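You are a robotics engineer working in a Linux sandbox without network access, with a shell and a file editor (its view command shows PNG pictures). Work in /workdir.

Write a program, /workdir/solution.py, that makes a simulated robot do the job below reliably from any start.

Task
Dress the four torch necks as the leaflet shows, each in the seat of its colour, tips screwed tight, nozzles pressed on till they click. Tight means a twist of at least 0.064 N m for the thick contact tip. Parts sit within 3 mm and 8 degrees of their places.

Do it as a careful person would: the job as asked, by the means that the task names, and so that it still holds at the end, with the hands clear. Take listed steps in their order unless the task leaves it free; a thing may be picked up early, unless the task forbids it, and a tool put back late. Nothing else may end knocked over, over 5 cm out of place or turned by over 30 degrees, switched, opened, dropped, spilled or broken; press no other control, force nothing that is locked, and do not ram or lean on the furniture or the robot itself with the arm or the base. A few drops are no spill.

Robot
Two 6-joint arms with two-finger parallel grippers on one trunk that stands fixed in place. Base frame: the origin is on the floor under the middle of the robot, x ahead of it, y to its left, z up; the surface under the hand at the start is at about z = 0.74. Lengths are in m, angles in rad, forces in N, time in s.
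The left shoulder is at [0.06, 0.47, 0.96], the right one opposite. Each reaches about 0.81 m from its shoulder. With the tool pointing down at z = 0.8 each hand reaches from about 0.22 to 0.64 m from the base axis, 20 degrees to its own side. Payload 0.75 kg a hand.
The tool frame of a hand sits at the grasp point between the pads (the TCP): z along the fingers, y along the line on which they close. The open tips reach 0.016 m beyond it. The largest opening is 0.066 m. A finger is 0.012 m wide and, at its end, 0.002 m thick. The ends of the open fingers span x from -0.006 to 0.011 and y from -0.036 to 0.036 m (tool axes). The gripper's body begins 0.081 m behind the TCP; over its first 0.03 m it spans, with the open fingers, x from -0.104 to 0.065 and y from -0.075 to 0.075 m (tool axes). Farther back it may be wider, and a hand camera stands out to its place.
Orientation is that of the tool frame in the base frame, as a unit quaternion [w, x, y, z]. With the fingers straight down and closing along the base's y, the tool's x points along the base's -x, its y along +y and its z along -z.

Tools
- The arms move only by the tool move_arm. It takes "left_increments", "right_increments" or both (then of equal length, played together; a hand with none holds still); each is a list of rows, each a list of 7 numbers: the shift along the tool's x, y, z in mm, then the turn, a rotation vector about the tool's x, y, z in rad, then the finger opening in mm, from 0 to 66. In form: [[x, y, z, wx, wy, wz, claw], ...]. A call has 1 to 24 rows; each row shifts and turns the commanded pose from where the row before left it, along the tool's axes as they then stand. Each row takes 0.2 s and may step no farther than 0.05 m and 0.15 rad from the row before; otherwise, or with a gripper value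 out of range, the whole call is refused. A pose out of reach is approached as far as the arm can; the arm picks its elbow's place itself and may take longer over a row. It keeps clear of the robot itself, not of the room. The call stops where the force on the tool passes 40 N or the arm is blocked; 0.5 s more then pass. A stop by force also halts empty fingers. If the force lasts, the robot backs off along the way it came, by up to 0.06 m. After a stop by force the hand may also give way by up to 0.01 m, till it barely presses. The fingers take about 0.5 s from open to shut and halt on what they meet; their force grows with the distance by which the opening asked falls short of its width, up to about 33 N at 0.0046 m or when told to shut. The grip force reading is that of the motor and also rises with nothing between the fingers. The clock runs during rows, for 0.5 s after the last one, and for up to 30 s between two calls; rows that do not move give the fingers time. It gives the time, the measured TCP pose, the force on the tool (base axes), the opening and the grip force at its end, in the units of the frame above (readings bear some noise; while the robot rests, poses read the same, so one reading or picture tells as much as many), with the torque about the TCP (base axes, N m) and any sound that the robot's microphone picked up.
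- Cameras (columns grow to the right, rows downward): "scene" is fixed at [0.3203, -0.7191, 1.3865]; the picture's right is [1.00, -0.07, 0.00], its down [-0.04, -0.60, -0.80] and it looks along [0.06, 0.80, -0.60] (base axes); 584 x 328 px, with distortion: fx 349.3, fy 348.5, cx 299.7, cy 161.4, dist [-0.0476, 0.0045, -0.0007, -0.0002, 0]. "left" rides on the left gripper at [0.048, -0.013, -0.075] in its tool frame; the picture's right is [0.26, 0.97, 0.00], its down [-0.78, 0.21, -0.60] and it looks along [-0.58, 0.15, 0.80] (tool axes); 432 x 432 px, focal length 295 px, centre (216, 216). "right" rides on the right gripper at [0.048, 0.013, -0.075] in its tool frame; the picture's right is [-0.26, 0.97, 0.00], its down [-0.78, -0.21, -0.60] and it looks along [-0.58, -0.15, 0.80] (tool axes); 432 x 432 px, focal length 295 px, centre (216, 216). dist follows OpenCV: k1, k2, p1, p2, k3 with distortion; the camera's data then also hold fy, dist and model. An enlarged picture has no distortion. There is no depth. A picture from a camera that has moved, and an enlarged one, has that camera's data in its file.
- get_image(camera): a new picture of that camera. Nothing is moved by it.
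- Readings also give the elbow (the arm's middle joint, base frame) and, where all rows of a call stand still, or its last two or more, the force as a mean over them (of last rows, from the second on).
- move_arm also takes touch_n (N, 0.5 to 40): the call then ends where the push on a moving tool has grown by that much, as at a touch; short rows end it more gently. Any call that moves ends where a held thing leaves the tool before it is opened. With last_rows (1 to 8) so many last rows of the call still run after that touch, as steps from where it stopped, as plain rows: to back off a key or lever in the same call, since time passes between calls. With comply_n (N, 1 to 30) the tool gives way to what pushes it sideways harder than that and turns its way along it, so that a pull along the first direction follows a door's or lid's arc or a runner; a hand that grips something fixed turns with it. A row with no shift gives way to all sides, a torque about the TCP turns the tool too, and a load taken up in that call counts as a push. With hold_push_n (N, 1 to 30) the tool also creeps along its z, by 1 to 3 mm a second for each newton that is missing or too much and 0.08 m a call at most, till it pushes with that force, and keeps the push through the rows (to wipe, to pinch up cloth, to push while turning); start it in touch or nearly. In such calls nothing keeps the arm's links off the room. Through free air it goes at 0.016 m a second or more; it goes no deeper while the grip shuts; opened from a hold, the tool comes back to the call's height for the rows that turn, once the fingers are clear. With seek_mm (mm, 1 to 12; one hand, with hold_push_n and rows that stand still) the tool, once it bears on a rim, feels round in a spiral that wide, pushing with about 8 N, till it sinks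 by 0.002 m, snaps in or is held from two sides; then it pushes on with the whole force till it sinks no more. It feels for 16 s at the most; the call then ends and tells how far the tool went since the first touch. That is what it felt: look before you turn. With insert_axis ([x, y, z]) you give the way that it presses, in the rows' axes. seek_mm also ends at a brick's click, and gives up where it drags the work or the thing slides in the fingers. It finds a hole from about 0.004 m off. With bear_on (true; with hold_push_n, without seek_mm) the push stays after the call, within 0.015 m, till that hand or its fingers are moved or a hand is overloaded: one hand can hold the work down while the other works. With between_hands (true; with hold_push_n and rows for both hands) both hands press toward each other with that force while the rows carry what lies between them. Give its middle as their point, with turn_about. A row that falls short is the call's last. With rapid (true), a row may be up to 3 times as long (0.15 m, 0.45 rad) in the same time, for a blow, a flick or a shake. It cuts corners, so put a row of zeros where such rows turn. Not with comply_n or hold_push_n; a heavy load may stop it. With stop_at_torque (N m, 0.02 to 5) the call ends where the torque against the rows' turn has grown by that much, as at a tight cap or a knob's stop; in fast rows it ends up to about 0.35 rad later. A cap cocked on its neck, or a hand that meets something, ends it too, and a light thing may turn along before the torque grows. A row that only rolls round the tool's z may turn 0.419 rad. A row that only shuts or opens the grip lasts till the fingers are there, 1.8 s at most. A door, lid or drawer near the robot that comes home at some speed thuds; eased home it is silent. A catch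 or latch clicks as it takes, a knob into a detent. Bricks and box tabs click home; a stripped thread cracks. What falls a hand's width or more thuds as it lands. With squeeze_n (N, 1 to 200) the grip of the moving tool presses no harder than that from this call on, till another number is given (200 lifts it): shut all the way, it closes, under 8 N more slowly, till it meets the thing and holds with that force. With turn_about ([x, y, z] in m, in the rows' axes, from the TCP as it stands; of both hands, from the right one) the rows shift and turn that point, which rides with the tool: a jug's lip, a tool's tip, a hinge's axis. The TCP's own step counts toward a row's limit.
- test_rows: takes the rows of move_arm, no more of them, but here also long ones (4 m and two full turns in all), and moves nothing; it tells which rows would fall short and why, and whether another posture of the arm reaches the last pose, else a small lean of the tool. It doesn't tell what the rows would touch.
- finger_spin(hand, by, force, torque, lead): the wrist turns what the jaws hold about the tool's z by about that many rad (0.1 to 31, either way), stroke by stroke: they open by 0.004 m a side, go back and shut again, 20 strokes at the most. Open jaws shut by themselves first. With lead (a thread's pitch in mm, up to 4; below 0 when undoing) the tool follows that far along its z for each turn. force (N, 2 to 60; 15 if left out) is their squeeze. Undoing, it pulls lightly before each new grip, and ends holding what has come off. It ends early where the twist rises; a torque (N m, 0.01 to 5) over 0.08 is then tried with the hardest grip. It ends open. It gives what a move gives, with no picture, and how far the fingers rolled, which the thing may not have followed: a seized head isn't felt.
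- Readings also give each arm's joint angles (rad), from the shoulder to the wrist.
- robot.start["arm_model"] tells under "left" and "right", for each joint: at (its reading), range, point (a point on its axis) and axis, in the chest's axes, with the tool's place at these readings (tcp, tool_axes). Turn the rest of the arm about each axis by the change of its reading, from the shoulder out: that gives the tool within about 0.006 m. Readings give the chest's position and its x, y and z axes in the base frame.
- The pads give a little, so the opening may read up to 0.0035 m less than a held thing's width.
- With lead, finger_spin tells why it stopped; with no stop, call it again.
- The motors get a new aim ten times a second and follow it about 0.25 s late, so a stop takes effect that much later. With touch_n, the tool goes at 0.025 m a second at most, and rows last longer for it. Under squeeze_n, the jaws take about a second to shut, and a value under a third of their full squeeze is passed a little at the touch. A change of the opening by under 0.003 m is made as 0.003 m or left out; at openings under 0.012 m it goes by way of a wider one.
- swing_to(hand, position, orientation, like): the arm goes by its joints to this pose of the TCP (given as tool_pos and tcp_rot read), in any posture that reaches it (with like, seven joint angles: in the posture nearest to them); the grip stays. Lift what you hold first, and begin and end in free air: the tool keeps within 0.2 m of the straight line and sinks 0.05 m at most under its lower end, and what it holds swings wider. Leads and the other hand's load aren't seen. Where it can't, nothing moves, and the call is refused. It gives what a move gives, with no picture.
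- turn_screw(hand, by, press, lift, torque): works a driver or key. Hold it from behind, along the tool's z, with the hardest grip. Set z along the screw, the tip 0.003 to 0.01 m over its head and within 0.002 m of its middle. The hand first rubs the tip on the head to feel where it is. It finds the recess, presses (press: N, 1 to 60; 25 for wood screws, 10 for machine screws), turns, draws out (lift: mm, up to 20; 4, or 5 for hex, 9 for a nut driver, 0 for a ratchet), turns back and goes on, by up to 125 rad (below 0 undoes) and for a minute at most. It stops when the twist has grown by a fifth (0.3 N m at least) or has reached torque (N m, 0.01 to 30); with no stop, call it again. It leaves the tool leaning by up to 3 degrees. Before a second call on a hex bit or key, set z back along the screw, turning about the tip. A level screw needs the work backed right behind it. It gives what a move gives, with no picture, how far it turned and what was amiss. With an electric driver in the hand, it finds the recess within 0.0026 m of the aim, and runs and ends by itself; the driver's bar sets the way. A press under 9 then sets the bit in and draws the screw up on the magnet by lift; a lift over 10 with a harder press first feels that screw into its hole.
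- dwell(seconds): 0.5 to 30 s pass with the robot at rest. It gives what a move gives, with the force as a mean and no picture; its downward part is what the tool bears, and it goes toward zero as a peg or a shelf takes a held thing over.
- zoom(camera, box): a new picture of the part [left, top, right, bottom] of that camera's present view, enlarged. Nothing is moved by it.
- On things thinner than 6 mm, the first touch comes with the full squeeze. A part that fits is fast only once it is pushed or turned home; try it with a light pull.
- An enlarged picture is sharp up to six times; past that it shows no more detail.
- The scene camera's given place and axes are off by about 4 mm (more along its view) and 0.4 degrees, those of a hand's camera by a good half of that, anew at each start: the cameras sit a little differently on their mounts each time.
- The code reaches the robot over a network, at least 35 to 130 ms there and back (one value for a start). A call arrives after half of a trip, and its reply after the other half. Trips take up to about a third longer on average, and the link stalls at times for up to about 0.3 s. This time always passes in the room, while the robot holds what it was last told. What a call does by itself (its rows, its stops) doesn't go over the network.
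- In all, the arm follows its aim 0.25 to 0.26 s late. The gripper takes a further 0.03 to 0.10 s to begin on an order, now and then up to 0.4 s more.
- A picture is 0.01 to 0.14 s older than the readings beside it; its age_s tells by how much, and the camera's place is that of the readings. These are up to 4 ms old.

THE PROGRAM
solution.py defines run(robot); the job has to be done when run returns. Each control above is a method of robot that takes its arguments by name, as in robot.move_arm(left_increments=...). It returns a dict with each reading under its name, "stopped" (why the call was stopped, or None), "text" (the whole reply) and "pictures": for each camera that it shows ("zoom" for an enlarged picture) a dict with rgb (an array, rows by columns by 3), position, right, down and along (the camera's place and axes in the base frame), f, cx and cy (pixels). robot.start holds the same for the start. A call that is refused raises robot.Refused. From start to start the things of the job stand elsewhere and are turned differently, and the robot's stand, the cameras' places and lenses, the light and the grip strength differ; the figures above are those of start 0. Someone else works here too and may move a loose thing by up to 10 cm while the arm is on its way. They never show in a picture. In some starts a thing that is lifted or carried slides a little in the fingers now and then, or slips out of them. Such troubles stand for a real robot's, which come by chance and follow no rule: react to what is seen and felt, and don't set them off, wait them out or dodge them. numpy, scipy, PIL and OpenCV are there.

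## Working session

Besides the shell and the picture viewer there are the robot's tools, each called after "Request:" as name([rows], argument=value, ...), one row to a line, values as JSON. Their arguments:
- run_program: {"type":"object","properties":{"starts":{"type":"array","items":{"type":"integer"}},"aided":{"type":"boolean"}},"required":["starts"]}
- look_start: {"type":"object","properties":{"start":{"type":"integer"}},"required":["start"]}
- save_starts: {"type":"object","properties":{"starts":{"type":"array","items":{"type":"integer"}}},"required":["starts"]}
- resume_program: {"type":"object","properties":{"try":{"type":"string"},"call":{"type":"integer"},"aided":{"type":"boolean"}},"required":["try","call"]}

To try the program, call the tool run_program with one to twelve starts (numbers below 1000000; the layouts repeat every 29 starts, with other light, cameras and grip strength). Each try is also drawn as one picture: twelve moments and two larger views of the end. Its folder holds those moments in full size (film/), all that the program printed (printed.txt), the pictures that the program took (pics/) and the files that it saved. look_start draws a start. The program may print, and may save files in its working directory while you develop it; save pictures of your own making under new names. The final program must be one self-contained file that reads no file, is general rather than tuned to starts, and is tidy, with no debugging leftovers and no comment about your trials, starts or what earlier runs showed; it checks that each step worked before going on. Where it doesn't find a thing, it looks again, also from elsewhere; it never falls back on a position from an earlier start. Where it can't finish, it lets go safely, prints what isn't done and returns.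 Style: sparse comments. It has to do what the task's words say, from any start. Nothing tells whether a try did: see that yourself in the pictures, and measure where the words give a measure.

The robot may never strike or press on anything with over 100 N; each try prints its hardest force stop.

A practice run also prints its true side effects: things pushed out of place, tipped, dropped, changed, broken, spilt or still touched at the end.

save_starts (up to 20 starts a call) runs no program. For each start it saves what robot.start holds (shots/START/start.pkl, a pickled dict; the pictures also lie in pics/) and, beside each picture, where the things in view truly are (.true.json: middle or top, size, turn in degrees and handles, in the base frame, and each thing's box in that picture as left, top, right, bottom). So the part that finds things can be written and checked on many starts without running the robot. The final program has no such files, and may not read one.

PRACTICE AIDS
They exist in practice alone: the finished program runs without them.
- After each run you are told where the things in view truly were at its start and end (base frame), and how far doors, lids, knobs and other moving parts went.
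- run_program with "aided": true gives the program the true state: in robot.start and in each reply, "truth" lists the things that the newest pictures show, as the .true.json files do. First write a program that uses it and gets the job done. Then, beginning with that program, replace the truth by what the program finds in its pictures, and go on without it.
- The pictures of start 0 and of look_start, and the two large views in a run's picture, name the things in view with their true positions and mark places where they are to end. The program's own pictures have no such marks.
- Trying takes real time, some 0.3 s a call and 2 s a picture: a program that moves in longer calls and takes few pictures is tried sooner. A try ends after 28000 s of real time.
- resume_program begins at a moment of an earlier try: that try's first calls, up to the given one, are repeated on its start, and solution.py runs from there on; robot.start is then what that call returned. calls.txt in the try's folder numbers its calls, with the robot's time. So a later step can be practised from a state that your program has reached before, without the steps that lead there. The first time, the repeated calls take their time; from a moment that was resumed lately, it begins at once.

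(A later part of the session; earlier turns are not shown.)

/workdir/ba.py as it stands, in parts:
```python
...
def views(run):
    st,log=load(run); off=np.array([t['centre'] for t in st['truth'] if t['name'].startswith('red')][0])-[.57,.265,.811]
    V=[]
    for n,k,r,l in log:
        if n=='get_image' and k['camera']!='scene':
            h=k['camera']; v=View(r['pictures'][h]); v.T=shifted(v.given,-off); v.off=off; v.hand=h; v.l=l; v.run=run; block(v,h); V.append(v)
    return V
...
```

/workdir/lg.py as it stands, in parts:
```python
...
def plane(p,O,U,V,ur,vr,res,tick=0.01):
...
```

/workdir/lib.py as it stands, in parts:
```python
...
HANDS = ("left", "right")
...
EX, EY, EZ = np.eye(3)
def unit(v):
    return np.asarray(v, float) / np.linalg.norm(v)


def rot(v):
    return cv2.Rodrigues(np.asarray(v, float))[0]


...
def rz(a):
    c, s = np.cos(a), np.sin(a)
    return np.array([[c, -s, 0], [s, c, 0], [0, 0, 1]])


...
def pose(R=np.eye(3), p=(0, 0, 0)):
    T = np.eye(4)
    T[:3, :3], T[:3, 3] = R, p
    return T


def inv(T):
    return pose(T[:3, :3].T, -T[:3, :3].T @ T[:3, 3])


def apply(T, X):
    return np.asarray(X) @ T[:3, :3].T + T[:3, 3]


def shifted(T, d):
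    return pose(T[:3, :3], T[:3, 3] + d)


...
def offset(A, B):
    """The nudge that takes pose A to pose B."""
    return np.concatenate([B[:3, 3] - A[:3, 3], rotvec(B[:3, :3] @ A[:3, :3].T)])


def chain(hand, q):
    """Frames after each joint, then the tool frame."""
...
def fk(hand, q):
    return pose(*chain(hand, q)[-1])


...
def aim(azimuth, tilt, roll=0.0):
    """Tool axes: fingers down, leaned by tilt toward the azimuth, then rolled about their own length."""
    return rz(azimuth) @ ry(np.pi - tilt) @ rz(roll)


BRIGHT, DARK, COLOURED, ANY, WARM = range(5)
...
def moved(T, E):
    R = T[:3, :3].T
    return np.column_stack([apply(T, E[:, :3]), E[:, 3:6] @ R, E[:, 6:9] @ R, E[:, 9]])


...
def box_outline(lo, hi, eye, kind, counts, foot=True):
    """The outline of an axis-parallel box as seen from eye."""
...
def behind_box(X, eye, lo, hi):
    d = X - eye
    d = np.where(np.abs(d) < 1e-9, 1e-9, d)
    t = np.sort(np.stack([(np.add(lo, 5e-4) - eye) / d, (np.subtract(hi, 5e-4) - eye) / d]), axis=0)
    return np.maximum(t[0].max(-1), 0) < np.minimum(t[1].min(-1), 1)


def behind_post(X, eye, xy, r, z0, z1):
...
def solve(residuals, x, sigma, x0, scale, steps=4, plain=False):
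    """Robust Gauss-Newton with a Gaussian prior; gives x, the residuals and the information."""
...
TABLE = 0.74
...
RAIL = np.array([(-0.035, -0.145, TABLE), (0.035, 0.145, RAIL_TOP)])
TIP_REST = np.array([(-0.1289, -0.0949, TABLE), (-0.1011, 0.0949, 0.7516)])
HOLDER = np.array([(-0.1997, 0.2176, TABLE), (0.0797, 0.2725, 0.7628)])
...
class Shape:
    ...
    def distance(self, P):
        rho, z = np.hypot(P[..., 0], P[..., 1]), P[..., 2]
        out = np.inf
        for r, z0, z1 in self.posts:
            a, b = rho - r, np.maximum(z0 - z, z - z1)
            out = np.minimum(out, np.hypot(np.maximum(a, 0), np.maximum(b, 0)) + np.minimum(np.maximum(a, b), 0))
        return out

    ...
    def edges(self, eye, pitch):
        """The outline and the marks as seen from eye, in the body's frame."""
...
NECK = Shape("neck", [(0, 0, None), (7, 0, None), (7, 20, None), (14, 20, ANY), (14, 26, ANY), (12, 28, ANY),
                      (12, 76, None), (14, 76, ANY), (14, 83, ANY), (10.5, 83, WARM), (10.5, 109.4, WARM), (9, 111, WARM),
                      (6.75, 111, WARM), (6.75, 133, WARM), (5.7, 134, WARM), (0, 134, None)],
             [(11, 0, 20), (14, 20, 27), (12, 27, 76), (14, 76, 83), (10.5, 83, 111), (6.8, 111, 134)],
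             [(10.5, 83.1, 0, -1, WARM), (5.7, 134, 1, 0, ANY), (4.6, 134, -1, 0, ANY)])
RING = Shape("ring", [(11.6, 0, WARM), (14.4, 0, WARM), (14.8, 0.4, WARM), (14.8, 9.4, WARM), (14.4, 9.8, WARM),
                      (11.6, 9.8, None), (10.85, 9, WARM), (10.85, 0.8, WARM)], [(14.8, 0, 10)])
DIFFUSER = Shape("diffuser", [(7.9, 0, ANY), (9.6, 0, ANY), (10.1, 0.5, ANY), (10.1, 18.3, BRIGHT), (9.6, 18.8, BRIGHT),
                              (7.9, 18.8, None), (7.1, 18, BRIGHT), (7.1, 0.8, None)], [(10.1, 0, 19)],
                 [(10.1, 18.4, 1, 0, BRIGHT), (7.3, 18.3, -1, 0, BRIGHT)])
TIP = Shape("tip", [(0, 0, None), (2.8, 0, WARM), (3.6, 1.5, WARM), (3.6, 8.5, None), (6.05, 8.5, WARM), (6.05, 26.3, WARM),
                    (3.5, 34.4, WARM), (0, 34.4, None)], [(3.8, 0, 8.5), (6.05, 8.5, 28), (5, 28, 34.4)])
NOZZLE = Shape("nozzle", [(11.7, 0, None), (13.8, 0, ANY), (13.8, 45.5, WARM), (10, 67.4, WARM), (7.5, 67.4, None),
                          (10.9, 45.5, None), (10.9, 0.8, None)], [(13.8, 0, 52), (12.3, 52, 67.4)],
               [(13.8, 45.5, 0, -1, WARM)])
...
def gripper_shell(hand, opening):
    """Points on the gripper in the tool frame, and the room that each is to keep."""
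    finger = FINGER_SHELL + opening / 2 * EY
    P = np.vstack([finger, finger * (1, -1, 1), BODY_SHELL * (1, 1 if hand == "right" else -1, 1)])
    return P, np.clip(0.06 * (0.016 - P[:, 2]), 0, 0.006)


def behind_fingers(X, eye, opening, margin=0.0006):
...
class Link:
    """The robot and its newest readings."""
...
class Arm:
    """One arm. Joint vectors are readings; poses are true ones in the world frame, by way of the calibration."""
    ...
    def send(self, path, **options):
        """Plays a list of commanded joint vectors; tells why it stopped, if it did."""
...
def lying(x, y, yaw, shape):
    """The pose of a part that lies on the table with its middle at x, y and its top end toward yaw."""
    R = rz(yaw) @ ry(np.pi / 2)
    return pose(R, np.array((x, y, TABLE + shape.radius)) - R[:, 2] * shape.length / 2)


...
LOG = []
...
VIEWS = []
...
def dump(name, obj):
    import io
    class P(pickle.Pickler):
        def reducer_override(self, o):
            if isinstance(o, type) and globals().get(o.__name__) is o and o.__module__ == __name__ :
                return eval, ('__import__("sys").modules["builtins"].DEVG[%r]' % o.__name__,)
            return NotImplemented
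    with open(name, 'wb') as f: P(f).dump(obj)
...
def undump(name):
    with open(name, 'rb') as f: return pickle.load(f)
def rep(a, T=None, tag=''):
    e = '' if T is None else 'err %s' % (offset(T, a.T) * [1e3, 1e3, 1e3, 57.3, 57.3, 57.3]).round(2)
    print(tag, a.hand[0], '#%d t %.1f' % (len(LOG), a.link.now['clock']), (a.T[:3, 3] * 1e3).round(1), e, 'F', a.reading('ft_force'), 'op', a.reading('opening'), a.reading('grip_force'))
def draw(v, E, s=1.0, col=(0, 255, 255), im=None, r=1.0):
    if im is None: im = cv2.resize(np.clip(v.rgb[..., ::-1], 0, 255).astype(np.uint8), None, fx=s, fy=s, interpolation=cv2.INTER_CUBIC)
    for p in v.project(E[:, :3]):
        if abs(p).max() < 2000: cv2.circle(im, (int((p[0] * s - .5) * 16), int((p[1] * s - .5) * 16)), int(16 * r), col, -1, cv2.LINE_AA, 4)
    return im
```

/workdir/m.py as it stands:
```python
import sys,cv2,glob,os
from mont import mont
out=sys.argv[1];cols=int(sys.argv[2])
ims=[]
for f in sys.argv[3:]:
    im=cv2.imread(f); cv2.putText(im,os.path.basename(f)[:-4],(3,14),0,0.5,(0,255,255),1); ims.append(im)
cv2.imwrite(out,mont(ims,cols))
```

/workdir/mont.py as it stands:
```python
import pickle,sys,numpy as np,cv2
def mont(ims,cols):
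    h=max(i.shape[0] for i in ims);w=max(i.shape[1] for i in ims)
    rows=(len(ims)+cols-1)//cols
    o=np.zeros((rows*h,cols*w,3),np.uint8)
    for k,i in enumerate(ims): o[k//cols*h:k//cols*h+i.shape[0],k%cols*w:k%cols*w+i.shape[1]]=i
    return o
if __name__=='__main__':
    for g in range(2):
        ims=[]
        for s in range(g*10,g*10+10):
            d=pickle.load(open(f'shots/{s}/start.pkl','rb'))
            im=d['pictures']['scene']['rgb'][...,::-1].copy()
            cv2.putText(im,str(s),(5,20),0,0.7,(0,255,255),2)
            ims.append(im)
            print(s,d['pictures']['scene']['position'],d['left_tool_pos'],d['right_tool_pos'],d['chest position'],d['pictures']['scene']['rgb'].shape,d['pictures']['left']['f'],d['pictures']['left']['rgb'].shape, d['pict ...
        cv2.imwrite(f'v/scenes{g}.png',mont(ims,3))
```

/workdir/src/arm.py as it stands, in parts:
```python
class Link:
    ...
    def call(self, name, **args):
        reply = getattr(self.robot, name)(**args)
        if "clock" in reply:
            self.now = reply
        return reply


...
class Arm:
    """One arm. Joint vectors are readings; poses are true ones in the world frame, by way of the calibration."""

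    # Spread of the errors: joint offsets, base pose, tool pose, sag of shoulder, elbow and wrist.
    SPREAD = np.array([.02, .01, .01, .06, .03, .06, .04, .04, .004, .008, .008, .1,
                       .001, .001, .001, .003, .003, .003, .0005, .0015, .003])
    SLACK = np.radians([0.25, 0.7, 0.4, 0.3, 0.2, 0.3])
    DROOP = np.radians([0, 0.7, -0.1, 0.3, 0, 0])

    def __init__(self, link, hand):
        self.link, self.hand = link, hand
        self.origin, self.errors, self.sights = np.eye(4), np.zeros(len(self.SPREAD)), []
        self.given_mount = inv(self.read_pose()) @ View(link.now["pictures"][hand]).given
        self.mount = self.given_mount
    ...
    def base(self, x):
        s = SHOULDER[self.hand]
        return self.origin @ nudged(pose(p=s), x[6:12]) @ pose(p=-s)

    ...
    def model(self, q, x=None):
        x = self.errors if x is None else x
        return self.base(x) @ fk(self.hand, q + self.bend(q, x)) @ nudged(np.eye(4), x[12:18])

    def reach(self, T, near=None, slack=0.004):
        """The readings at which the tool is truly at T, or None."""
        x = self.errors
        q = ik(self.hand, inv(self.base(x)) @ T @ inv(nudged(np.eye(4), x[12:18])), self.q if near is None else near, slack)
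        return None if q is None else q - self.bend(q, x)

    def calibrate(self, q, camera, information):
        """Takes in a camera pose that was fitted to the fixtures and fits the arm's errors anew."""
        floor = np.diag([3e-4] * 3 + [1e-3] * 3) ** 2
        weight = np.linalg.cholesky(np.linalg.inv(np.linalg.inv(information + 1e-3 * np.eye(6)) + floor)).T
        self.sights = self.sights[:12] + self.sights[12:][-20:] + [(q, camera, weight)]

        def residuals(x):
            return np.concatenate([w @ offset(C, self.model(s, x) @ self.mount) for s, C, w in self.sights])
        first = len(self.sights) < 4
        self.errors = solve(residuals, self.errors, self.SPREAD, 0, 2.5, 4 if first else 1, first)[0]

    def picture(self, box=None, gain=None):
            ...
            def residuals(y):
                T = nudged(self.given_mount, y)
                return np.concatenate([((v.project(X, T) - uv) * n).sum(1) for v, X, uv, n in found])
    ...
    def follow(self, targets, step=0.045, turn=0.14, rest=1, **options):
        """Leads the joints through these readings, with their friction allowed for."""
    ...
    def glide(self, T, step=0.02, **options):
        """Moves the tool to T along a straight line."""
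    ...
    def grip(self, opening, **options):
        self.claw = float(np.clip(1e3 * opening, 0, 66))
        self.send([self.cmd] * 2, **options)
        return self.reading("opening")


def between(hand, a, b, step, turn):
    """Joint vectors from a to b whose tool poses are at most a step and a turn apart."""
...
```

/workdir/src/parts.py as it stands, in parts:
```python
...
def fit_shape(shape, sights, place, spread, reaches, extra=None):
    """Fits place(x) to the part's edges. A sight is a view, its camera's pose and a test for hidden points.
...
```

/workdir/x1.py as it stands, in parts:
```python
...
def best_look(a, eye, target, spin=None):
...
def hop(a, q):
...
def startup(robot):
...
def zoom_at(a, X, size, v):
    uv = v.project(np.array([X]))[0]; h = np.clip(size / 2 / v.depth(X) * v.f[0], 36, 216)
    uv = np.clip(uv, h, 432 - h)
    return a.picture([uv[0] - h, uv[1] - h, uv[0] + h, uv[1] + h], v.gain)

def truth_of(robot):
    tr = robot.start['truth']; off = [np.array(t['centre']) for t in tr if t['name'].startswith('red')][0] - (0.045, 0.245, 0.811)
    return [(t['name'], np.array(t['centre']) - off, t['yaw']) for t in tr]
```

```bash
cd /workdir; cat > src/world.py <<'E'


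class Thing:
    """A part: T is its pose in the world, or in the tool frame while it is held."""

    def __init__(self, shape, T, colour=None):
        self.shape, self.T, self.colour = shape, T, colour
        self.placed = False

    @property
    def middle(self):
        return apply(self.T, self.shape.length / 2 * EZ)

    @property
    def upright(self):
        return self.T[2, 2] > 0.9


def box_distance(X, lo, hi):
    d = np.maximum(lo - X, X - hi)
    return np.sqrt((np.maximum(d, 0) ** 2).sum(-1)) + np.minimum(d.max(-1), 0)


class World:
    def __init__(self):
        self.things = []
        self.boxes = [RAIL, TIP_REST, HOLDER]

    def gaps(self, X, skip=(), table=True, within=0.03):
        """The distance of each point from what stands on the table; exact up to within."""
        X = np.asarray(X)
        flat = X.reshape(-1, 3)
        out = np.minimum(flat[:, 2] - TABLE, within) if table else np.full(len(flat), within)
        low = np.flatnonzero(flat[:, 2] < 0.93 + within)
        P, d = flat[low], out[low]
        for lo, hi in self.boxes:
            i = np.flatnonzero(P[:, 2] < hi[2] + within)
            d[i] = np.minimum(d[i], box_distance(P[i], lo, hi))
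        for t in self.things:
            if t not in skip:
                ends = apply(t.T, [(0, 0, 0), (0, 0, t.shape.length)])
                lo, hi = ends.min(0) - t.shape.radius - within, ends.max(0) + t.shape.radius + within
                i = np.flatnonzero((P[:, 1] > lo[1]) & (P[:, 1] < hi[1]) & (P[:, 0] > lo[0]) & (P[:, 0] < hi[0]) & (P[:, 2] < hi[2]))
                if len(i):
                    d[i] = np.minimum(d[i], t.shape.distance(apply(inv(t.T), P[i])))
        out[low] = d
        return out.reshape(X.shape[:-1])

    def hidden(self, X, eye, skip=()):
        out = behind_box(X, eye, *RAIL) | behind_box(X, eye, *HOLDER) | behind_box(X, eye, *TIP_REST)
        for t in self.things:
            if t not in skip:
                A = inv(t.T)
                P, e = apply(A, X), apply(A, eye)
                for r, z0, z1 in t.shape.posts:
                    out |= behind_post(P, e, (0, 0), r + 0.0005, z0, z1)
        return out
E
cat > src/plan.py <<'E'


def limb_points(arm, q):
    """Points along the forearm and the wrist, in the world."""
    c = chain(arm.hand, q)
    return apply(arm.base(arm.errors), np.linspace(c[2][1], c[3][1], 7))


def room(world, arm, q, opening=None, held=None, skip=()):
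    """How much more room than needed the arm, and what it holds, has at q."""
    T = arm.model(q)
    P, keep = gripper_shell(arm.hand, arm.claw / 1e3 if opening is None else opening)
    if held is not None:
        P, keep = np.vstack([P, apply(held.T, held.shape.shell)]), np.concatenate([keep, np.zeros(len(held.shape.shell))])
    return min((world.gaps(apply(T, P), skip) - keep).min(), world.gaps(limb_points(arm, q), skip, within=0.08).min() - 0.05)


def route(world, arm, goal, margin=0.015):
    """Joint vectors that lead the arm clear of everything to goal, or None."""
    start, up = arm.q, np.array([0, -1.0, 0, 0, 0, 0])
    ends = [min(margin, room(world, arm, q, held=arm.held) - 0.001) for q in (start, goal)]
    lifts = (0, 0.1, 0.2, 0.35, 0.5)
    checked = {}

    def clear(a, b):
        key = a.tobytes() + b.tobytes()
        if key not in checked:
            checked[key] = False
            for q in between(arm.hand, a, b, 0.012, 0.09):
                p = fk(arm.hand, q)
                need = min([margin] + [e + 0.2 * np.abs(offset(fk(arm.hand, s), p) * (1, 1, 1, .1, .1, .1)).sum()
                                       for e, s in zip(ends, (start, goal))])
                if room(world, arm, q, held=arm.held) < need:
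                    return False
            checked[key] = True
        return checked[key]

    for a, b in sorted(((a, b) for a in lifts for b in lifts), key=sum):
        stops = [start] + [start + a * up] * (a > 0) + [goal + b * up] * (b > 0) + [goal]
        if all(clear(p, q) for p, q in zip(stops, stops[1:])):
            return stops[1:]
    return None
E
cat >> x1.py <<'E'

def truth_world(tr):
    w = World()
    for n, c, yaw in tr:
        if 'neck' in n: w.things.append(Thing(NECK, pose(p=(c[0], c[1], 0.7433)), n.split()[0]))
        elif 'ring' in n: w.things.append(Thing(RING, pose(p=(c[0], c[1], TABLE))))
        elif 'diff' in n: w.things.append(Thing(DIFFUSER, pose(p=(c[0], c[1], TABLE))))
        else:
            sh = TIP if 'tip' in n else NOZZLE; w.things.append(Thing(sh, lying(c[0], c[1], np.radians(yaw), sh)))
    return w

def resume(robot, name):
    S = undump(name); S['link'].robot = robot; S['link'].now = robot.start
    LOG.extend([None] * S['n']); return S

def keep(name, link, **k):
    dump(name, dict(n=len(LOG), link=link, **k)); print('kept', name, len(LOG))

def go(w, a, T):
    q = a.reach(T) if T.shape == (4, 4) else T
    assert q is not None, 'reach'
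    p = route(w, a, q); assert p is not None, ('route', room(w, a, q, held=a.held))
    s = a.follow(p)
    if s: print('STOP', s)

def settle(a, T, tol=0.0006, tries=6, verbose=False):
    for k in range(tries):
        e = offset(a.T, T)
        if verbose: print('   settle', k, (e * [1e3, 1e3, 1e3, 57.3, 57.3, 57.3]).round(2))
        if np.linalg.norm(e[:3]) < tol and np.linalg.norm(e[3:]) < 0.02: return k
        a.follow([a.reach(T)])
    return tries
E
python - <<'E'
s=open('/workdir/src/arm.py').read()
s=s.replace("self.errors = solve(residuals, self.errors, self.SPREAD, 0, 2.5, 4 if first else 1, first)[0]","self.errors = solve(lambda x: residuals(x) / 2.5, self.errors, self.SPREAD * 2.5, 0, 1, 4 if first else 2, first)[0]")
s=s.replace(".0005, .0015, .003])",".0003, .001, .001])")
open('/workdir/src/arm.py','w').write(s)
E
cat > e7.py <<'E'

def run(robot):
    link, (L, R) = startup(robot)
    w = truth_world(truth_of(robot))
    keep('s0.pkl', link, L=L, R=R, w=w)
    nk = [t for t in w.things if t.colour == 'blue'][0]
    Rm = aim(-np.pi / 2, np.radians(50)); c = apply(nk.T, 0.048 * EZ)
    G = lambda d: pose(Rm, c - Rm[:, 2] * d)
    L.grip(0.045)
    go(w, L, G(0.06)); rep(L, G(0.06))
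    for d in (0.012, 0.004, -0.004, -0.012, 0.004):
        L.glide(G(d)); settle(L, G(d), verbose=True); rep(L, G(d))
        L.grip(0); L.grip(0); rep(L, G(d), 'grip %g' % d); v = L.picture()
        if d != 0.004 or L.link.now['clock'] < t_last(): L.grip(0.045)
    L.glide(shifted(L.T, 0.035 * EZ)); rep(L)
    L.held = nk; w.things.remove(nk); nk.T = inv(G(0.004)) @ nk.T
    v = L.picture(); F = apply(L.T @ nk.T, 0.01 * EZ); zoom_at(L, F, 0.05, v)
    keep('s1.pkl', link, L=L, R=R, w=w)
    go(w, L, pose(aim(-np.pi / 2, np.radians(50)), (-0.17, 0.1, 0.9))); F = apply(L.T @ nk.T, 0.01 * EZ)
    v = L.picture(); zoom_at(L, F, 0.05, v)
    for d in ((0, -0.15, 0.0), (-0.1, -0.1, 0.0), (0.1, -0.1, 0.02)):
        o = best_look(R, F + d, F)
        if o is None or o[1] < 0.78: print('skip', o); continue
        go(w, R, o[2]); v = R.picture(); zoom_at(R, F, 0.04, v); print('F', F, L.T @ nk.T)
    H = np.array((-0.165, 0.245, 0.763)); o = best_look(R, H + (0.0, -0.25, 0.3), H)
    link.call('zoom', camera='scene', box=[270, 110, 334, 146])
    dump('views.pkl', VIEWS)
_n = [0]
def t_last():
    _n[0] += 1
    return 1e9 if _n[0] == 1 else 0
E
./mk x1.py e7.py
```

```text
(no output)
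```

Request:
run_program(starts=[0], aided=true)

```text
start 0: the program ran to its end; ended at 194 s after 127 calls; force stops 0; side effects: tn neck1 is still touched; picture: runs/010_start0/film.png
truly, at the start (base frame, m): white torch neck middle [0.5, 0.265, 0.811], turned -70.0 degrees; insulator ring middle [0.629, 0.141, 0.745], turned 88.0 degrees; gas diffuser middle [0.594, -0.113, 0.749], turned -132.0 degrees; blue torch neck middle [0.36, 0.265, 0.811], turned -125.0 degrees; insulator ring middle [0.316, -0.09, 0.745], turned -31.0 degrees; gas diffuser middle [0.351, 0.038, 0.749], turned -39.0 degrees; red torch neck middle [0.57, 0.265, 0.811], turned -30.0 degrees; insulator ring middle [0.355, -0.016, 0.745], turned -119.0 degrees; gas diffuser middle [0.455, 0.087, 0.749], turned -87.0 degrees; green torch neck middle [0.43, 0.265, 0.811], turned -90.0 degrees; insulator ring middle [0.408, 0.147, 0.745], turned -70.0 degrees; gas diffuser middle [0.643, -0.193, 0.749], turned 53.0 degrees; thick contact tip middle [0.647, -0.102, 0.746], turned -142.0 degrees; wide gas nozzle middle [0.537, -0.258, 0.754], turned -117.0 degrees; thick contact tip middle [0.291, -0.023, 0.746], turned -13.0 degrees; wide gas nozzle middle [0.338, -0.29, 0.754], turned 27.0 degrees
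truly, at the end (base frame, m): white torch neck middle [0.5, 0.265, 0.811], turned -70.0 degrees; insulator ring middle [0.629, 0.141, 0.745], turned 88.0 degrees; gas diffuser middle [0.594, -0.113, 0.749], turned -132.0 degrees; blue torch neck middle [0.355, 0.118, 0.913], turned -124.0 degrees; insulator ring middle [0.316, -0.09, 0.745], turned -31.0 degrees; gas diffuser middle [0.351, 0.038, 0.749], turned -39.0 degrees; red torch neck middle [0.57, 0.265, 0.811], turned -30.0 degrees; insulator ring middle [0.355, -0.016, 0.745], turned -119.0 degrees; gas diffuser middle [0.455, 0.087, 0.749], turned -87.0 degrees; green torch neck middle [0.43, 0.265, 0.811], turned -90.0 degrees; gas diffuser middle [0.643, -0.193, 0.749], turned 53.0 degrees; thick contact tip middle [0.647, -0.102, 0.746], turned -142.0 degrees; wide gas nozzle middle [0.537, -0.258, 0.754], turned -117.0 degrees; thick contact tip middle [0.291, -0.023, 0.746], turned -13.0 degrees; wide gas nozzle middle [0.338, -0.29, 0.754], turned 27.0 degrees; wide gas nozzle middle [0.427, -0.247, 0.754], turned -103.0 degrees
4 [-0.73  0.58  0.69  0.31 -0.15 -0.27]
   settle 5 [-0.41 -0.48 -0.65 -0.14  0.08  0.07]
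 l #77 t 149.3 [-163.5  248.1  792.9] err [ 1.51  0.04 -0.97  0.06 -0.13  0.4 ] F [0.9, -1.4, 1.4] op 0.0452 0.0
grip 0.004 l #79 t 151.4 [-165.4  248.   792.8] err [-0.38 -0.11 -1.09  0.04  0.02 -0.03] F [-1.2, -0.3, 2.9] op 0.0232 33.2
   settle 0 [ 2.25 -0.38 -0.01 -0.   -0.44 -0.05]
   settle 1 [0.14 0.5  0.97 0.13 0.07 0.25]
   settle 2 [ 0.06  0.47 -1.45  0.19  0.15 -0.15]
   settle 3 [ 1.15 -0.74  1.86 -0.45 -0.63  0.14]
   settle 4 [ 0.56  1.04 -2.12  0.6   0.53  0.03]
   settle 5 [ 0.26 -0.54  1.13 -0.6   0.01  0.56]
 l #88 t 159.5 [-165.9  241.   788.3] err [-0.94 -0.97 -0.39 -0.3   0.45  0.5 ] F [1.4, 0.1, 0.8] op 0.0452 0.0
grip -0.004 l #90 t 161.6 [-165.9  240.8  788.4] err [-0.94 -1.14 -0.3  -0.47  0.34  0.65] F [1.3, -0.4, 2.2] op 0.0224 32.9
   settle 0 [-4.26 -1.21 -1.62  0.05  0.4  -0.54]
   settle 1 [ 1.74 -0.61  1.37 -0.28  0.01  0.19]
   settle 2 [-0.3   1.12 -0.99  0.36 -0.15  0.34]
   settle 3 [-1.85 -0.4  -0.69 -0.21  0.49 -0.49]
   settle 4 [ 1.02 -0.17  1.34 -0.26 -0.28  0.33]
   settle 5 [-0.28  1.18 -2.7   0.3   0.1  -0.05]
 l #99 t 169.4 [-167.2  236.5  781.2] err [-2.22  0.69 -2.39  0.27  0.28 -0.33] F [-0.9, 1.1, 5.2] op 0.0445 0.0
grip -0.012 l #101 t 171.5 [-166.1  236.3  781.3] err [-1.13  0.52 -2.28  0.18  0.1  -0.15] F [-0.5, 0.3, 6.1] op 0.0232 32.9
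   settle 0 [-5.3   0.5  -1.71  0.1   0.33 -1.13]
   settle 1 [ 0.97 -0.3   1.83  0.21 -0.05  0.13]
   settle 2 [-1.09 -1.13 -1.66 -0.16  0.23 -0.36]
   settle 3 [-0.92  0.63  0.35 -0.03  0.05  0.18]
   settle 4 [ 0.38  1.06 -1.21  0.37  0.   -0.53]
   settle 5 [ 0.67  0.31  1.36 -0.25 -0.08  0.87]
 l #110 t 179.4 [-165.1  247.5  795.1] err [-0.09 -0.6   1.25  0.08  0.05  0.4 ] F [3.0, -0.8, -2.8] op 0.0452 0.0
grip 0.004 l #112 t 181.5 [-165.5  247.5  795.2] err [-0.49 -0.59  1.33 -0.02 -0.13  0.22] F [2.0, -0.6, 0.0] op 0.0232 33.1
 l #114 t 182.8 [-168.3  248.3  827.5]  F [2.8, 0.3, -7.3] op 0.0232 33.0
kept s1.pkl 116
F [-0.1727  0.099   0.8566] [[ 1.     -0.0041 -0.0005 -0.1719]
 [ 0.0041  0.9999 -0.0112  0.0988]
 [ 0.0005  0.0112  0.9999  0.8468]
 [ 0.      0.      0.      1.    ]]
skip (np.float64(-21.746325658535568), np.float64(0.7250458805842566), array([ 1.3897,  1.1174,  1.4521, -2.3382,  1.4314, -0.0505]))
F [-0.1727  0.099   0.8566] [[ 1.     -0.0041 -0.0005 -0.1717]
 [ 0.0041  0.9999 -0.0112  0.0986]
 [ 0.0005  0.0112  0.9999  0.8468]
 [ 0.      0.      0.      1.    ]]
```

```bash
cd /workdir; grep -v sight runs/010_start0/printed.txt | head -28; cd runs/010_start0/pics; ls *.png | tail -14; cd ../../..; python m.py v/a.png 4 $(ls runs/010_start0/pics/*.png | tail -12)
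```

```text
mount 0.9786096256684492 [-1.8475  0.2916  1.1287 -0.9025 -2.2907  0.4224]
found [0.5316 0.055  0.    ] [0.   0.   0.12] 1.5867682
errors [  4.9  -6.7  -2.9 -24.4 -14.9  96.4 -49.3 -22.   -3.   -1.9   1.4 121.8  -0.8  -0.7   0.4   0.3  -0.4   0.2  -0.1  -0.1   0.1] 62.7
mount 0.9015544041450777 [-0.2708 -0.4003  1.1399 -0.3891 -0.6748  1.5252]
found [0.5161 0.0329 0.    ] [0.   0.   0.06] 1.9913676
errors [  2.5  -1.2  -0.9 -13.7  11.1  38.4  21.7 -12.8  -1.3  -0.4  -4.1  61.4  -0.5   0.    0.7   1.5  -0.6   0.1   0.1  -0.4  -0.1] 123.0
kept s0.pkl 57
 l #59 t 132.3 [-159.3  293.1  826.9] err [ 5.68  2.13 -2.98  0.29  0.61  1.05] F [0.1, 0.6, 1.8] op 0.0448 0.0
   settle 0 [-1.08 -0.37 -0.34 -0.14  0.31  0.15]
   settle 1 [ 1.32  0.09  1.44  0.02  0.21 -0.07]
   settle 2 [ 0.91  0.71 -2.35  0.08 -0.01  0.57]
   settle 3 [-1.39  0.32  0.57 -0.03  0.14 -0.04]
   settle 4 [ 0.42 -0.07 -0.82 -0.06  0.17  0.04]
   settle 5 [ 0.7   0.46  1.21  0.06 -0.22  0.13]
 l #66 t 139.3 [-163.2  253.4  800.6] err [ 1.78 -0.81  1.56 -0.11 -0.22  0.26] F [-0.2, 0.2, -3.9] op 0.0448 0.1
grip 0.012 l #68 t 141.5 [-164.7  252.5  800.9] err [ 0.3  -1.68  1.86 -0.25 -0.04 -0.28] F [-0.7, -0.8, -0.3] op 0.0232 33.1
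   settle 0 [-0.03 -2.92  1.93  0.14 -0.54 -0.35]
   settle 1 [-1.2   1.38 -2.07  0.01  0.49 -0.21]
   settle 2 [ 3.16  0.11  2.23  0.   -0.61  0.67]
   settle 3 [-2.69 -0.44 -1.48 -0.24  0.52 -0.31]
   settle 4 [-0.73  0.58  0.69  0.31 -0.15 -0.27]
   settle 5 [-0.41 -0.48 -0.65 -0.14  0.08  0.07]
 l #77 t 149.3 [-163.5  248.1  792.9] err [ 1.51  0.04 -0.97  0.06 -0.13  0.4 ] F [0.9, -1.4, 1.4] op 0.0452 0.0
grip 0.004 l #79 t 151.4 [-165.4  248.   792.8] err [-0.38 -0.11 -1.09  0.04  0.02 -0.03] F [-1.2, -0.3, 2.9] op 0.0232 33.2
   settle 0 [ 2.25 -0.38 -0.01 -0.   -0.44 -0.05]
   settle 1 [0.14 0.5  0.97 0.13 0.07 0.25]
   settle 2 [ 0.06  0.47 -1.45  0.19  0.15 -0.15]
   settle 3 [ 1.15 -0.74  1.86 -0.45 -0.63  0.14]
089_left.png
101_left.png
113_left.png
125_left.png
137_left.png
139_left.png
140_zoom.png
142_left.png
143_zoom.png
147_right.png
148_zoom.png
150_right.png
151_zoom.png
152_zoom.png
```

View /workdir/v/a.png

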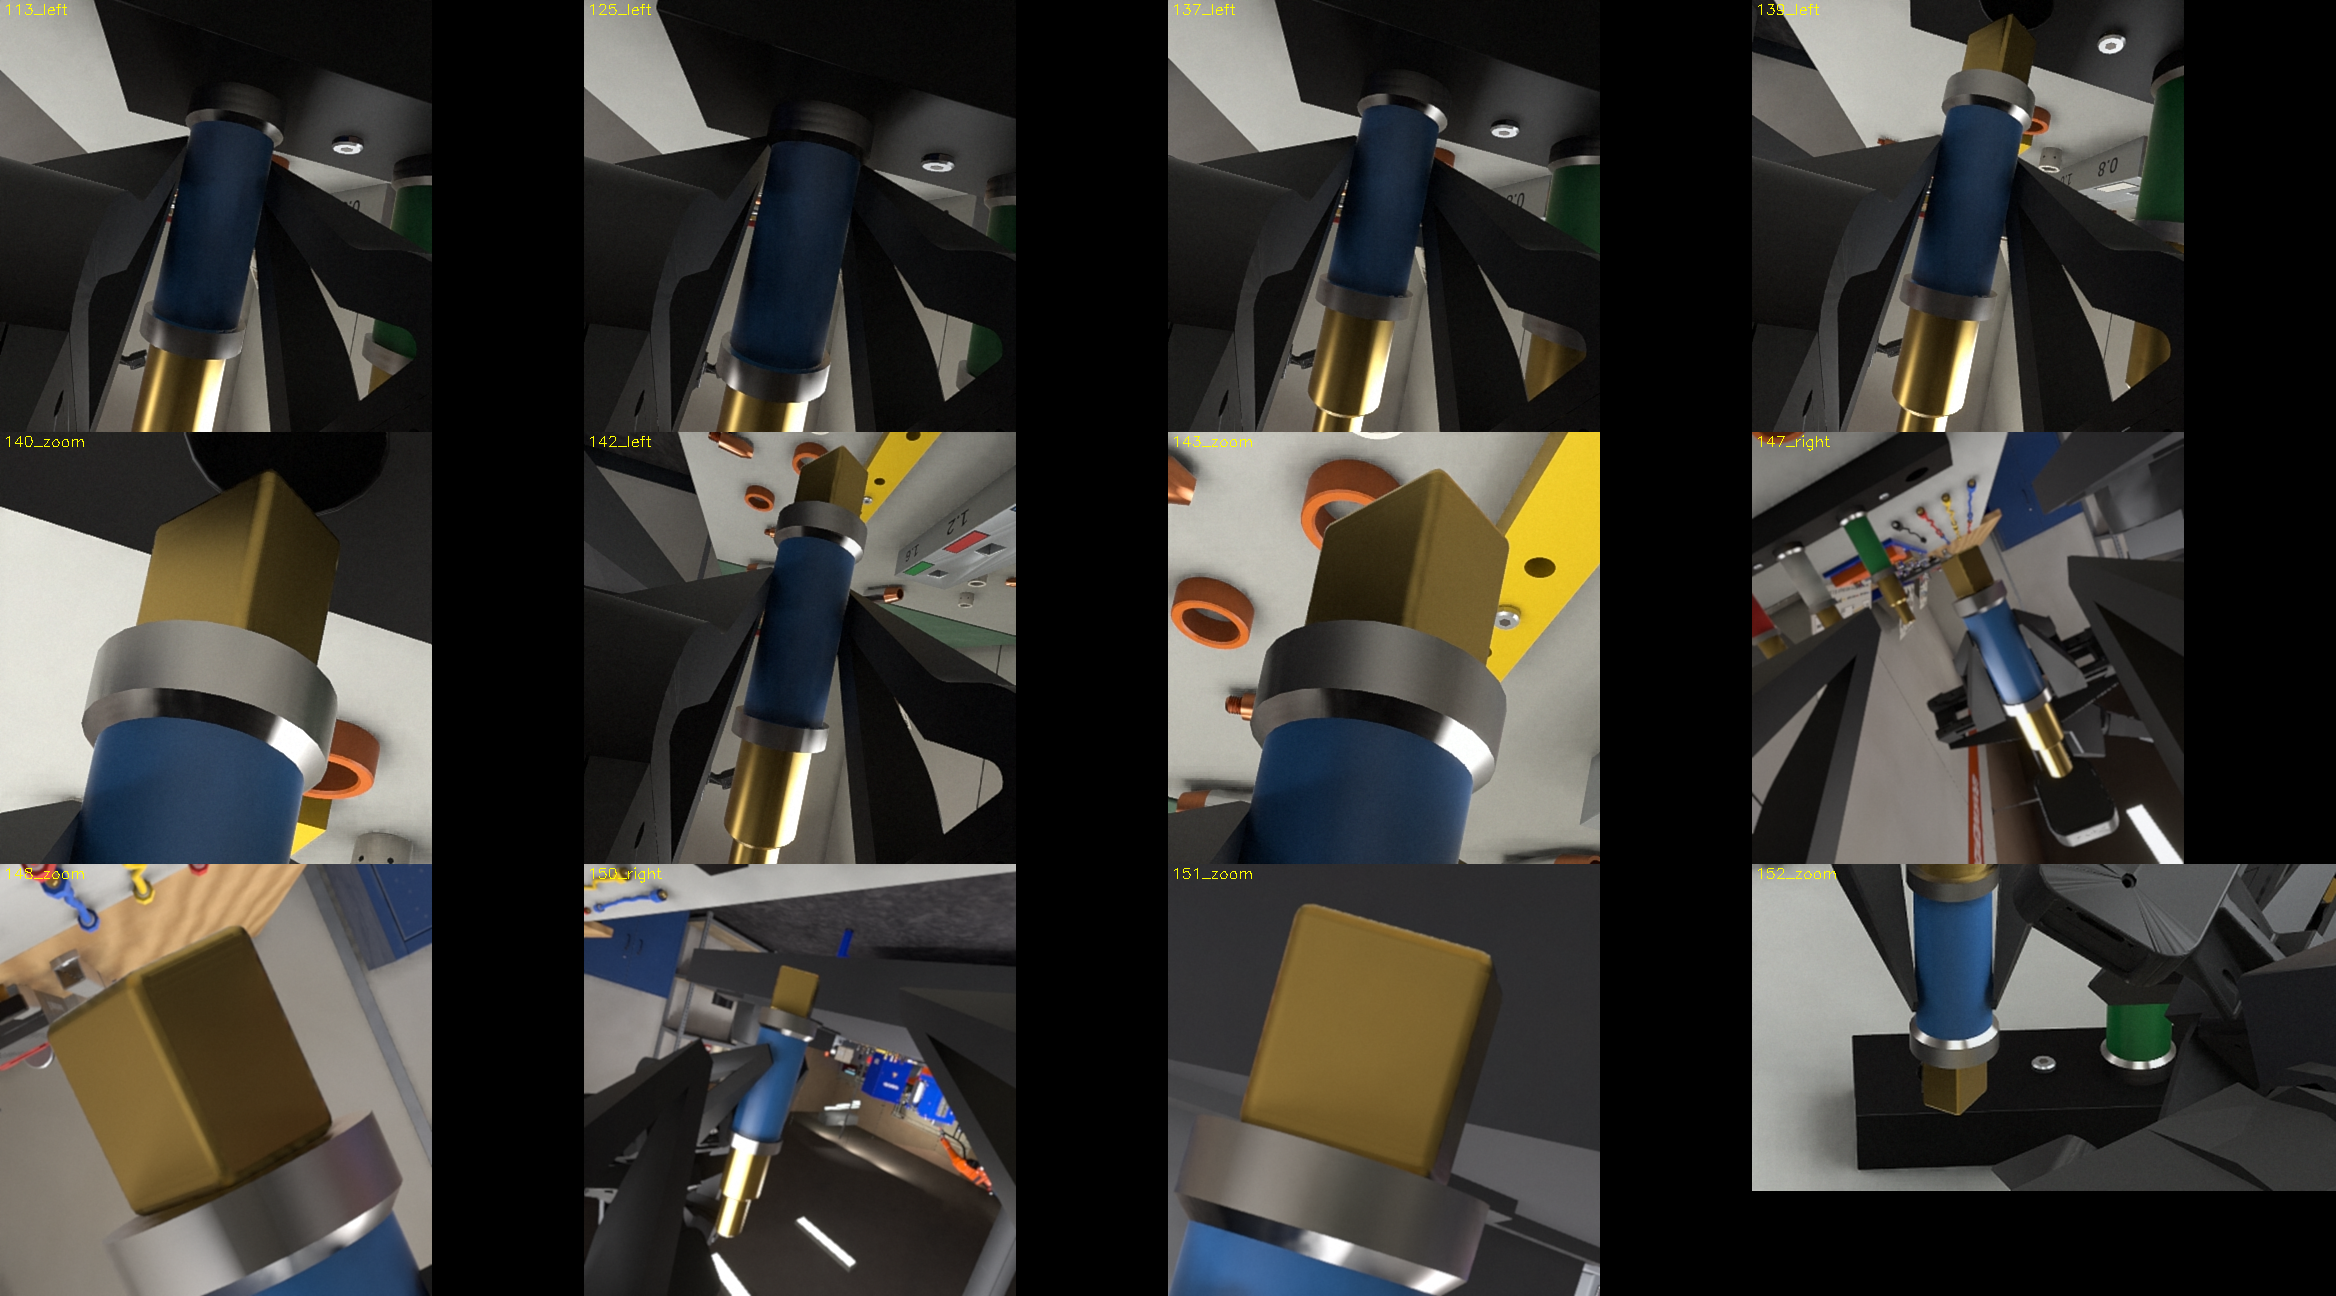

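```bash
cd /workdir; cat >> src/parts.py <<'E'


def foot_edges(eye):
    E = box_outline((-0.0068, -0.0088, 0.0002), (0.0068, 0.0088, 0.0195), eye, WARM, (12, 15, 16))
    return E[~behind_post(E[:, :3], eye, (0, 0), 0.0146, 0.0198, 0.027)]


def fit_in_hand(shape, T, views, reaches, spread=0.004, extra=None):
    """Fits a held part's pose in the tool frame; the pads keep it near their middle plane."""
    sights = [(v, v.arm.mount, lambda X, eye, v=v: behind_fingers(X, eye, v.opening)) for v in views]
    pivot = apply(T, np.clip(apply(inv(T), 0.008 * EZ)[2], 0, shape.length) * EZ)
    across = unit(np.cross(T[:3, 2], EY))

    def place(x):
        R = rot(x[3] * EY) @ rot(x[4] * across) @ rot(x[5] * T[:3, 2])
        return pose(p=pivot + x[:3]) @ pose(R) @ shifted(T, -pivot)
    return fit_shape(shape, sights, place, [spread, 0.001, spread, 25 * spread, 0.04, 0.2 if extra else 1e-6], reaches, extra)
E
./mk; python - <<'E'
exec(open('off.py').read()); exec(open('x1.py').read())
S=undump('runs/010_start0/s1.pkl'); V=undump('runs/010_start0/views.pkl'); L=S['L']
vs=[v for v in V if v.hand=='left'][-4:]
ims=[]
for pair in (vs[:2],vs[2:]):
    for v in pair: v.arm=L
    T,sh,n=fit_in_hand(NECK,L.held.T,pair,(3,1.5,0.7,0.4)); print(offset(L.held.T,T)*1e3,sh,n)
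    out=[]
    for a in np.arange(0,np.pi,np.pi/12):
        P,sh,n=fit_in_hand(NECK,T@pose(rz(a)),pair[1:],(1.5,0.7,.4),0.0005,foot_edges); W=L.model(pair[0].q)@P
        out.append((round(sh,2),round(np.degrees(np.arctan2(W[1,0],W[0,0])),1),P))
    print([(float(o[0]),float(o[1])) for o in out]); P=max(out,key=lambda o:o[0])[2]
    for v in pair:
        v.T=L.mount; e=apply(inv(P),v.T[:3,3]); E=moved(P,np.vstack([NECK.edges(e,.001),foot_edges(e)])); ims.append(draw(v,E[~behind_fingers(E[:,:3],v.T[:3,3],v.opening)]))
cv2.imwrite('v/a.png',mont(ims[:2]+ims[3:],3))
E
cat > e8.py <<'E'

def run(robot):
    link = Link(robot); rng = np.random.default_rng(0); out = []
    arms = [Arm(link, h) for h in HANDS]
    for a, s in zip(arms, (1, -1)): hop(a, a.reach(pose(aim(0, 0), (0.28, 0.47 * s, 1.05))))
    for a, s, (az, tilt) in zip(arms, (1, -1), ((-0.7, 0.7), (0.2, 1.4))):
        hop(a, a.reach(pose(aim(az, tilt), (0.5, 0.08 * s, 0.97))))
        c0 = a.cmd.copy(); rec = []
        for k in range(110):
            sg = np.radians((0.2, 0.5, 1.0)[k // 37]); d = rng.normal(0, sg, 6) * (rng.random(6) < 0.7)
            c = a.cmd + d - 0.15 * (a.cmd - c0) * (d != 0)
            a.send([c]); rec.append((c, a.q))
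            if k % 10 == 9: a.send([c]); rec.append((c, a.q))
        out.append(rec); hop(a, a.reach(pose(aim(0, 0), (0.28, 0.47 * s, 1.05))))
    pickle.dump(out, open('id.pkl', 'wb'))
E
./mk x1.py e8.py
```

```text
[ 1.9056 -0.2197 -2.8041 -0.0477 37.9485  0.059 ] 0.5529715762273901 387
[(0.62, -18.8), (0.6, 11.4), (0.66, 33.5), (0.64, 44.8), (0.62, 66.6), (0.74, 80.4), (0.73, 80.5), (0.64, 109.1), (0.69, 124.8), (0.73, 136.3), (0.81, 154.7), (0.81, 154.9)]
[ 2.2395 -0.3585 -3.0498  0.6944 40.0137 -0.8619] 0.5284974093264249 386
[(0.48, 3.8), (0.55, 14.4), (0.66, 29.9), (0.59, 47.9), (0.45, 65.3), (0.55, 81.1), (0.55, 82.2), (0.56, 104.5), (0.5, 126.8), (0.45, 129.1), (0.7, 154.0), (0.71, 154.3)]
```

View /workdir/v/a.png

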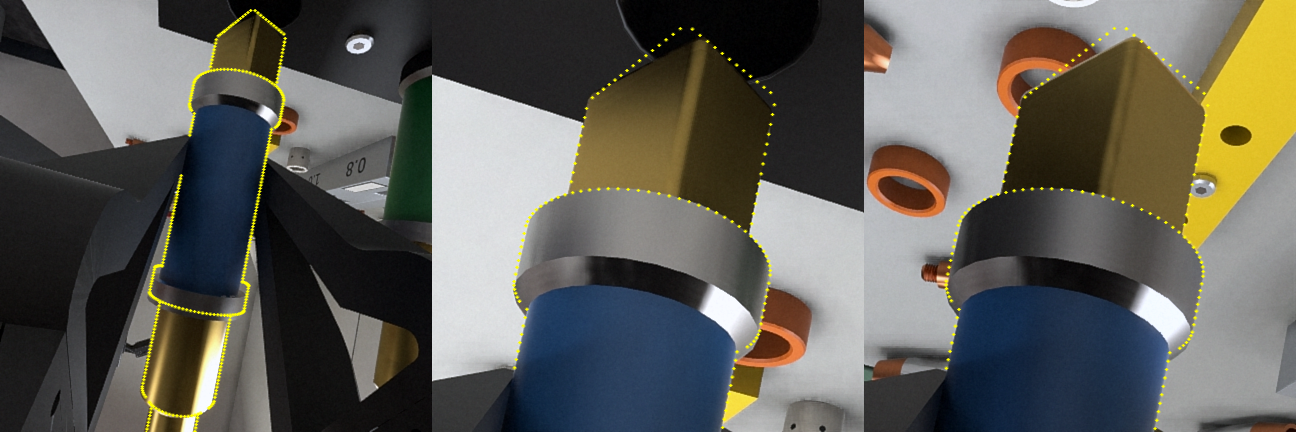

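Request:
run_program(starts=[0,2])

```text
start 0: the program ran to its end; ended at 206 s after 248 calls; force stops 0; side effects: none; picture: runs/011_start0/film.png
truly, at the start (base frame, m): white torch neck middle [0.5, 0.265, 0.811], turned -70.0 degrees; insulator ring middle [0.629, 0.141, 0.745], turned 88.0 degrees; gas diffuser middle [0.594, -0.113, 0.749], turned -132.0 degrees; blue torch neck middle [0.36, 0.265, 0.811], turned -125.0 degrees; insulator ring middle [0.316, -0.09, 0.745], turned -31.0 degrees; gas diffuser middle [0.351, 0.038, 0.749], turned -39.0 degrees; red torch neck middle [0.57, 0.265, 0.811], turned -30.0 degrees; insulator ring middle [0.355, -0.016, 0.745], turned -119.0 degrees; gas diffuser middle [0.455, 0.087, 0.749], turned -87.0 degrees; green torch neck middle [0.43, 0.265, 0.811], turned -90.0 degrees; insulator ring middle [0.408, 0.147, 0.745], turned -70.0 degrees; gas diffuser middle [0.643, -0.193, 0.749], turned 53.0 degrees; thick contact tip middle [0.647, -0.102, 0.746], turned -142.0 degrees; wide gas nozzle middle [0.537, -0.258, 0.754], turned -117.0 degrees; thick contact tip middle [0.291, -0.023, 0.746], turned -13.0 degrees; wide gas nozzle middle [0.338, -0.29, 0.754], turned 27.0 degrees
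truly, at the end (base frame, m): white torch neck middle [0.5, 0.265, 0.811], turned -70.0 degrees; insulator ring middle [0.629, 0.141, 0.745], turned 88.0 degrees; gas diffuser middle [0.594, -0.113, 0.749], turned -132.0 degrees; blue torch neck middle [0.36, 0.265, 0.811], turned -125.0 degrees; insulator ring middle [0.316, -0.09, 0.745], turned -31.0 degrees; gas diffuser middle [0.351, 0.038, 0.749], turned -39.0 degrees; red torch neck middle [0.57, 0.265, 0.811], turned -30.0 degrees; insulator ring middle [0.355, -0.016, 0.745], turned -119.0 degrees; gas diffuser middle [0.455, 0.087, 0.749], turned -87.0 degrees; green torch neck middle [0.43, 0.265, 0.811], turned -90.0 degrees; insulator ring middle [0.408, 0.147, 0.745], turned -70.0 degrees; gas diffuser middle [0.643, -0.193, 0.749], turned 53.0 degrees; thick contact tip middle [0.647, -0.102, 0.746], turned -142.0 degrees; wide gas nozzle middle [0.537, -0.258, 0.754], turned -117.0 degrees; thick contact tip middle [0.291, -0.023, 0.746], turned -13.0 degrees; wide gas nozzle middle [0.338, -0.29, 0.754], turned 27.0 degrees

start 2: the program ran to its end; ended at 224 s after 249 calls; force stops 0; side effects: none; picture: runs/011_start2/film.png
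truly, at the start (base frame, m): white torch neck middle [0.45, 0.265, 0.811], turned -70.0 degrees; insulator ring middle [0.294, 0.054, 0.745], turned 19.0 degrees; gas diffuser middle [0.309, -0.252, 0.749], turned -55.0 degrees; blue torch neck middle [0.31, 0.265, 0.811], turned -125.0 degrees; insulator ring middle [0.415, 0.007, 0.745], turned -100.0 degrees; gas diffuser middle [0.325, -0.311, 0.749], turned 38.0 degrees; red torch neck middle [0.52, 0.265, 0.811], turned -30.0 degrees; insulator ring middle [0.432, 0.202, 0.745], turned -157.0 degrees; gas diffuser middle [0.412, 0.071, 0.749], turned 173.0 degrees; green torch neck middle [0.38, 0.265, 0.811], turned -90.0 degrees; insulator ring middle [0.265, -0.097, 0.745], turned -54.0 degrees; gas diffuser middle [0.266, -0.047, 0.749], turned -13.0 degrees; thick contact tip middle [0.595, 0.282, 0.746], turned -159.0 degrees; wide gas nozzle middle [0.571, -0.047, 0.754], turned -93.0 degrees; thick contact tip middle [0.569, -0.208, 0.746], turned -33.0 degrees; wide gas nozzle middle [0.274, -0.183, 0.754], turned -88.0 degrees
truly, at the end (base frame, m): white torch neck middle [0.45, 0.265, 0.811], turned -70.0 degrees; insulator ring middle [0.294, 0.054, 0.745], turned 19.0 degrees; gas diffuser middle [0.309, -0.252, 0.749], turned -55.0 degrees; blue torch neck middle [0.31, 0.265, 0.811], turned -125.0 degrees; gas diffuser middle [0.325, -0.311, 0.749], turned 38.0 degrees; red torch neck middle [0.52, 0.265, 0.811], turned -30.0 degrees; insulator ring middle [0.432, 0.202, 0.745], turned -157.0 degrees; gas diffuser middle [0.412, 0.071, 0.749], turned 173.0 degrees; green torch neck middle [0.38, 0.265, 0.811], turned -90.0 degrees; thick contact tip middle [0.595, 0.282, 0.746],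 turned -159.0 degrees; wide gas nozzle middle [0.571, -0.047, 0.754], turned -93.0 degrees; thick contact tip middle [0.569, -0.208, 0.746], turned -33.0 degrees; wide gas nozzle middle [0.274, -0.183, 0.754], turned -88.0 degrees; thick contact tip middle [0.408, 0.148, 0.746], turned -81.0 degrees; wide gas nozzle middle [0.539, 0.015, 0.754], turned -58.0 degrees; thick contact tip middle [0.336, 0.164, 0.746], turned 12.0 degrees
```

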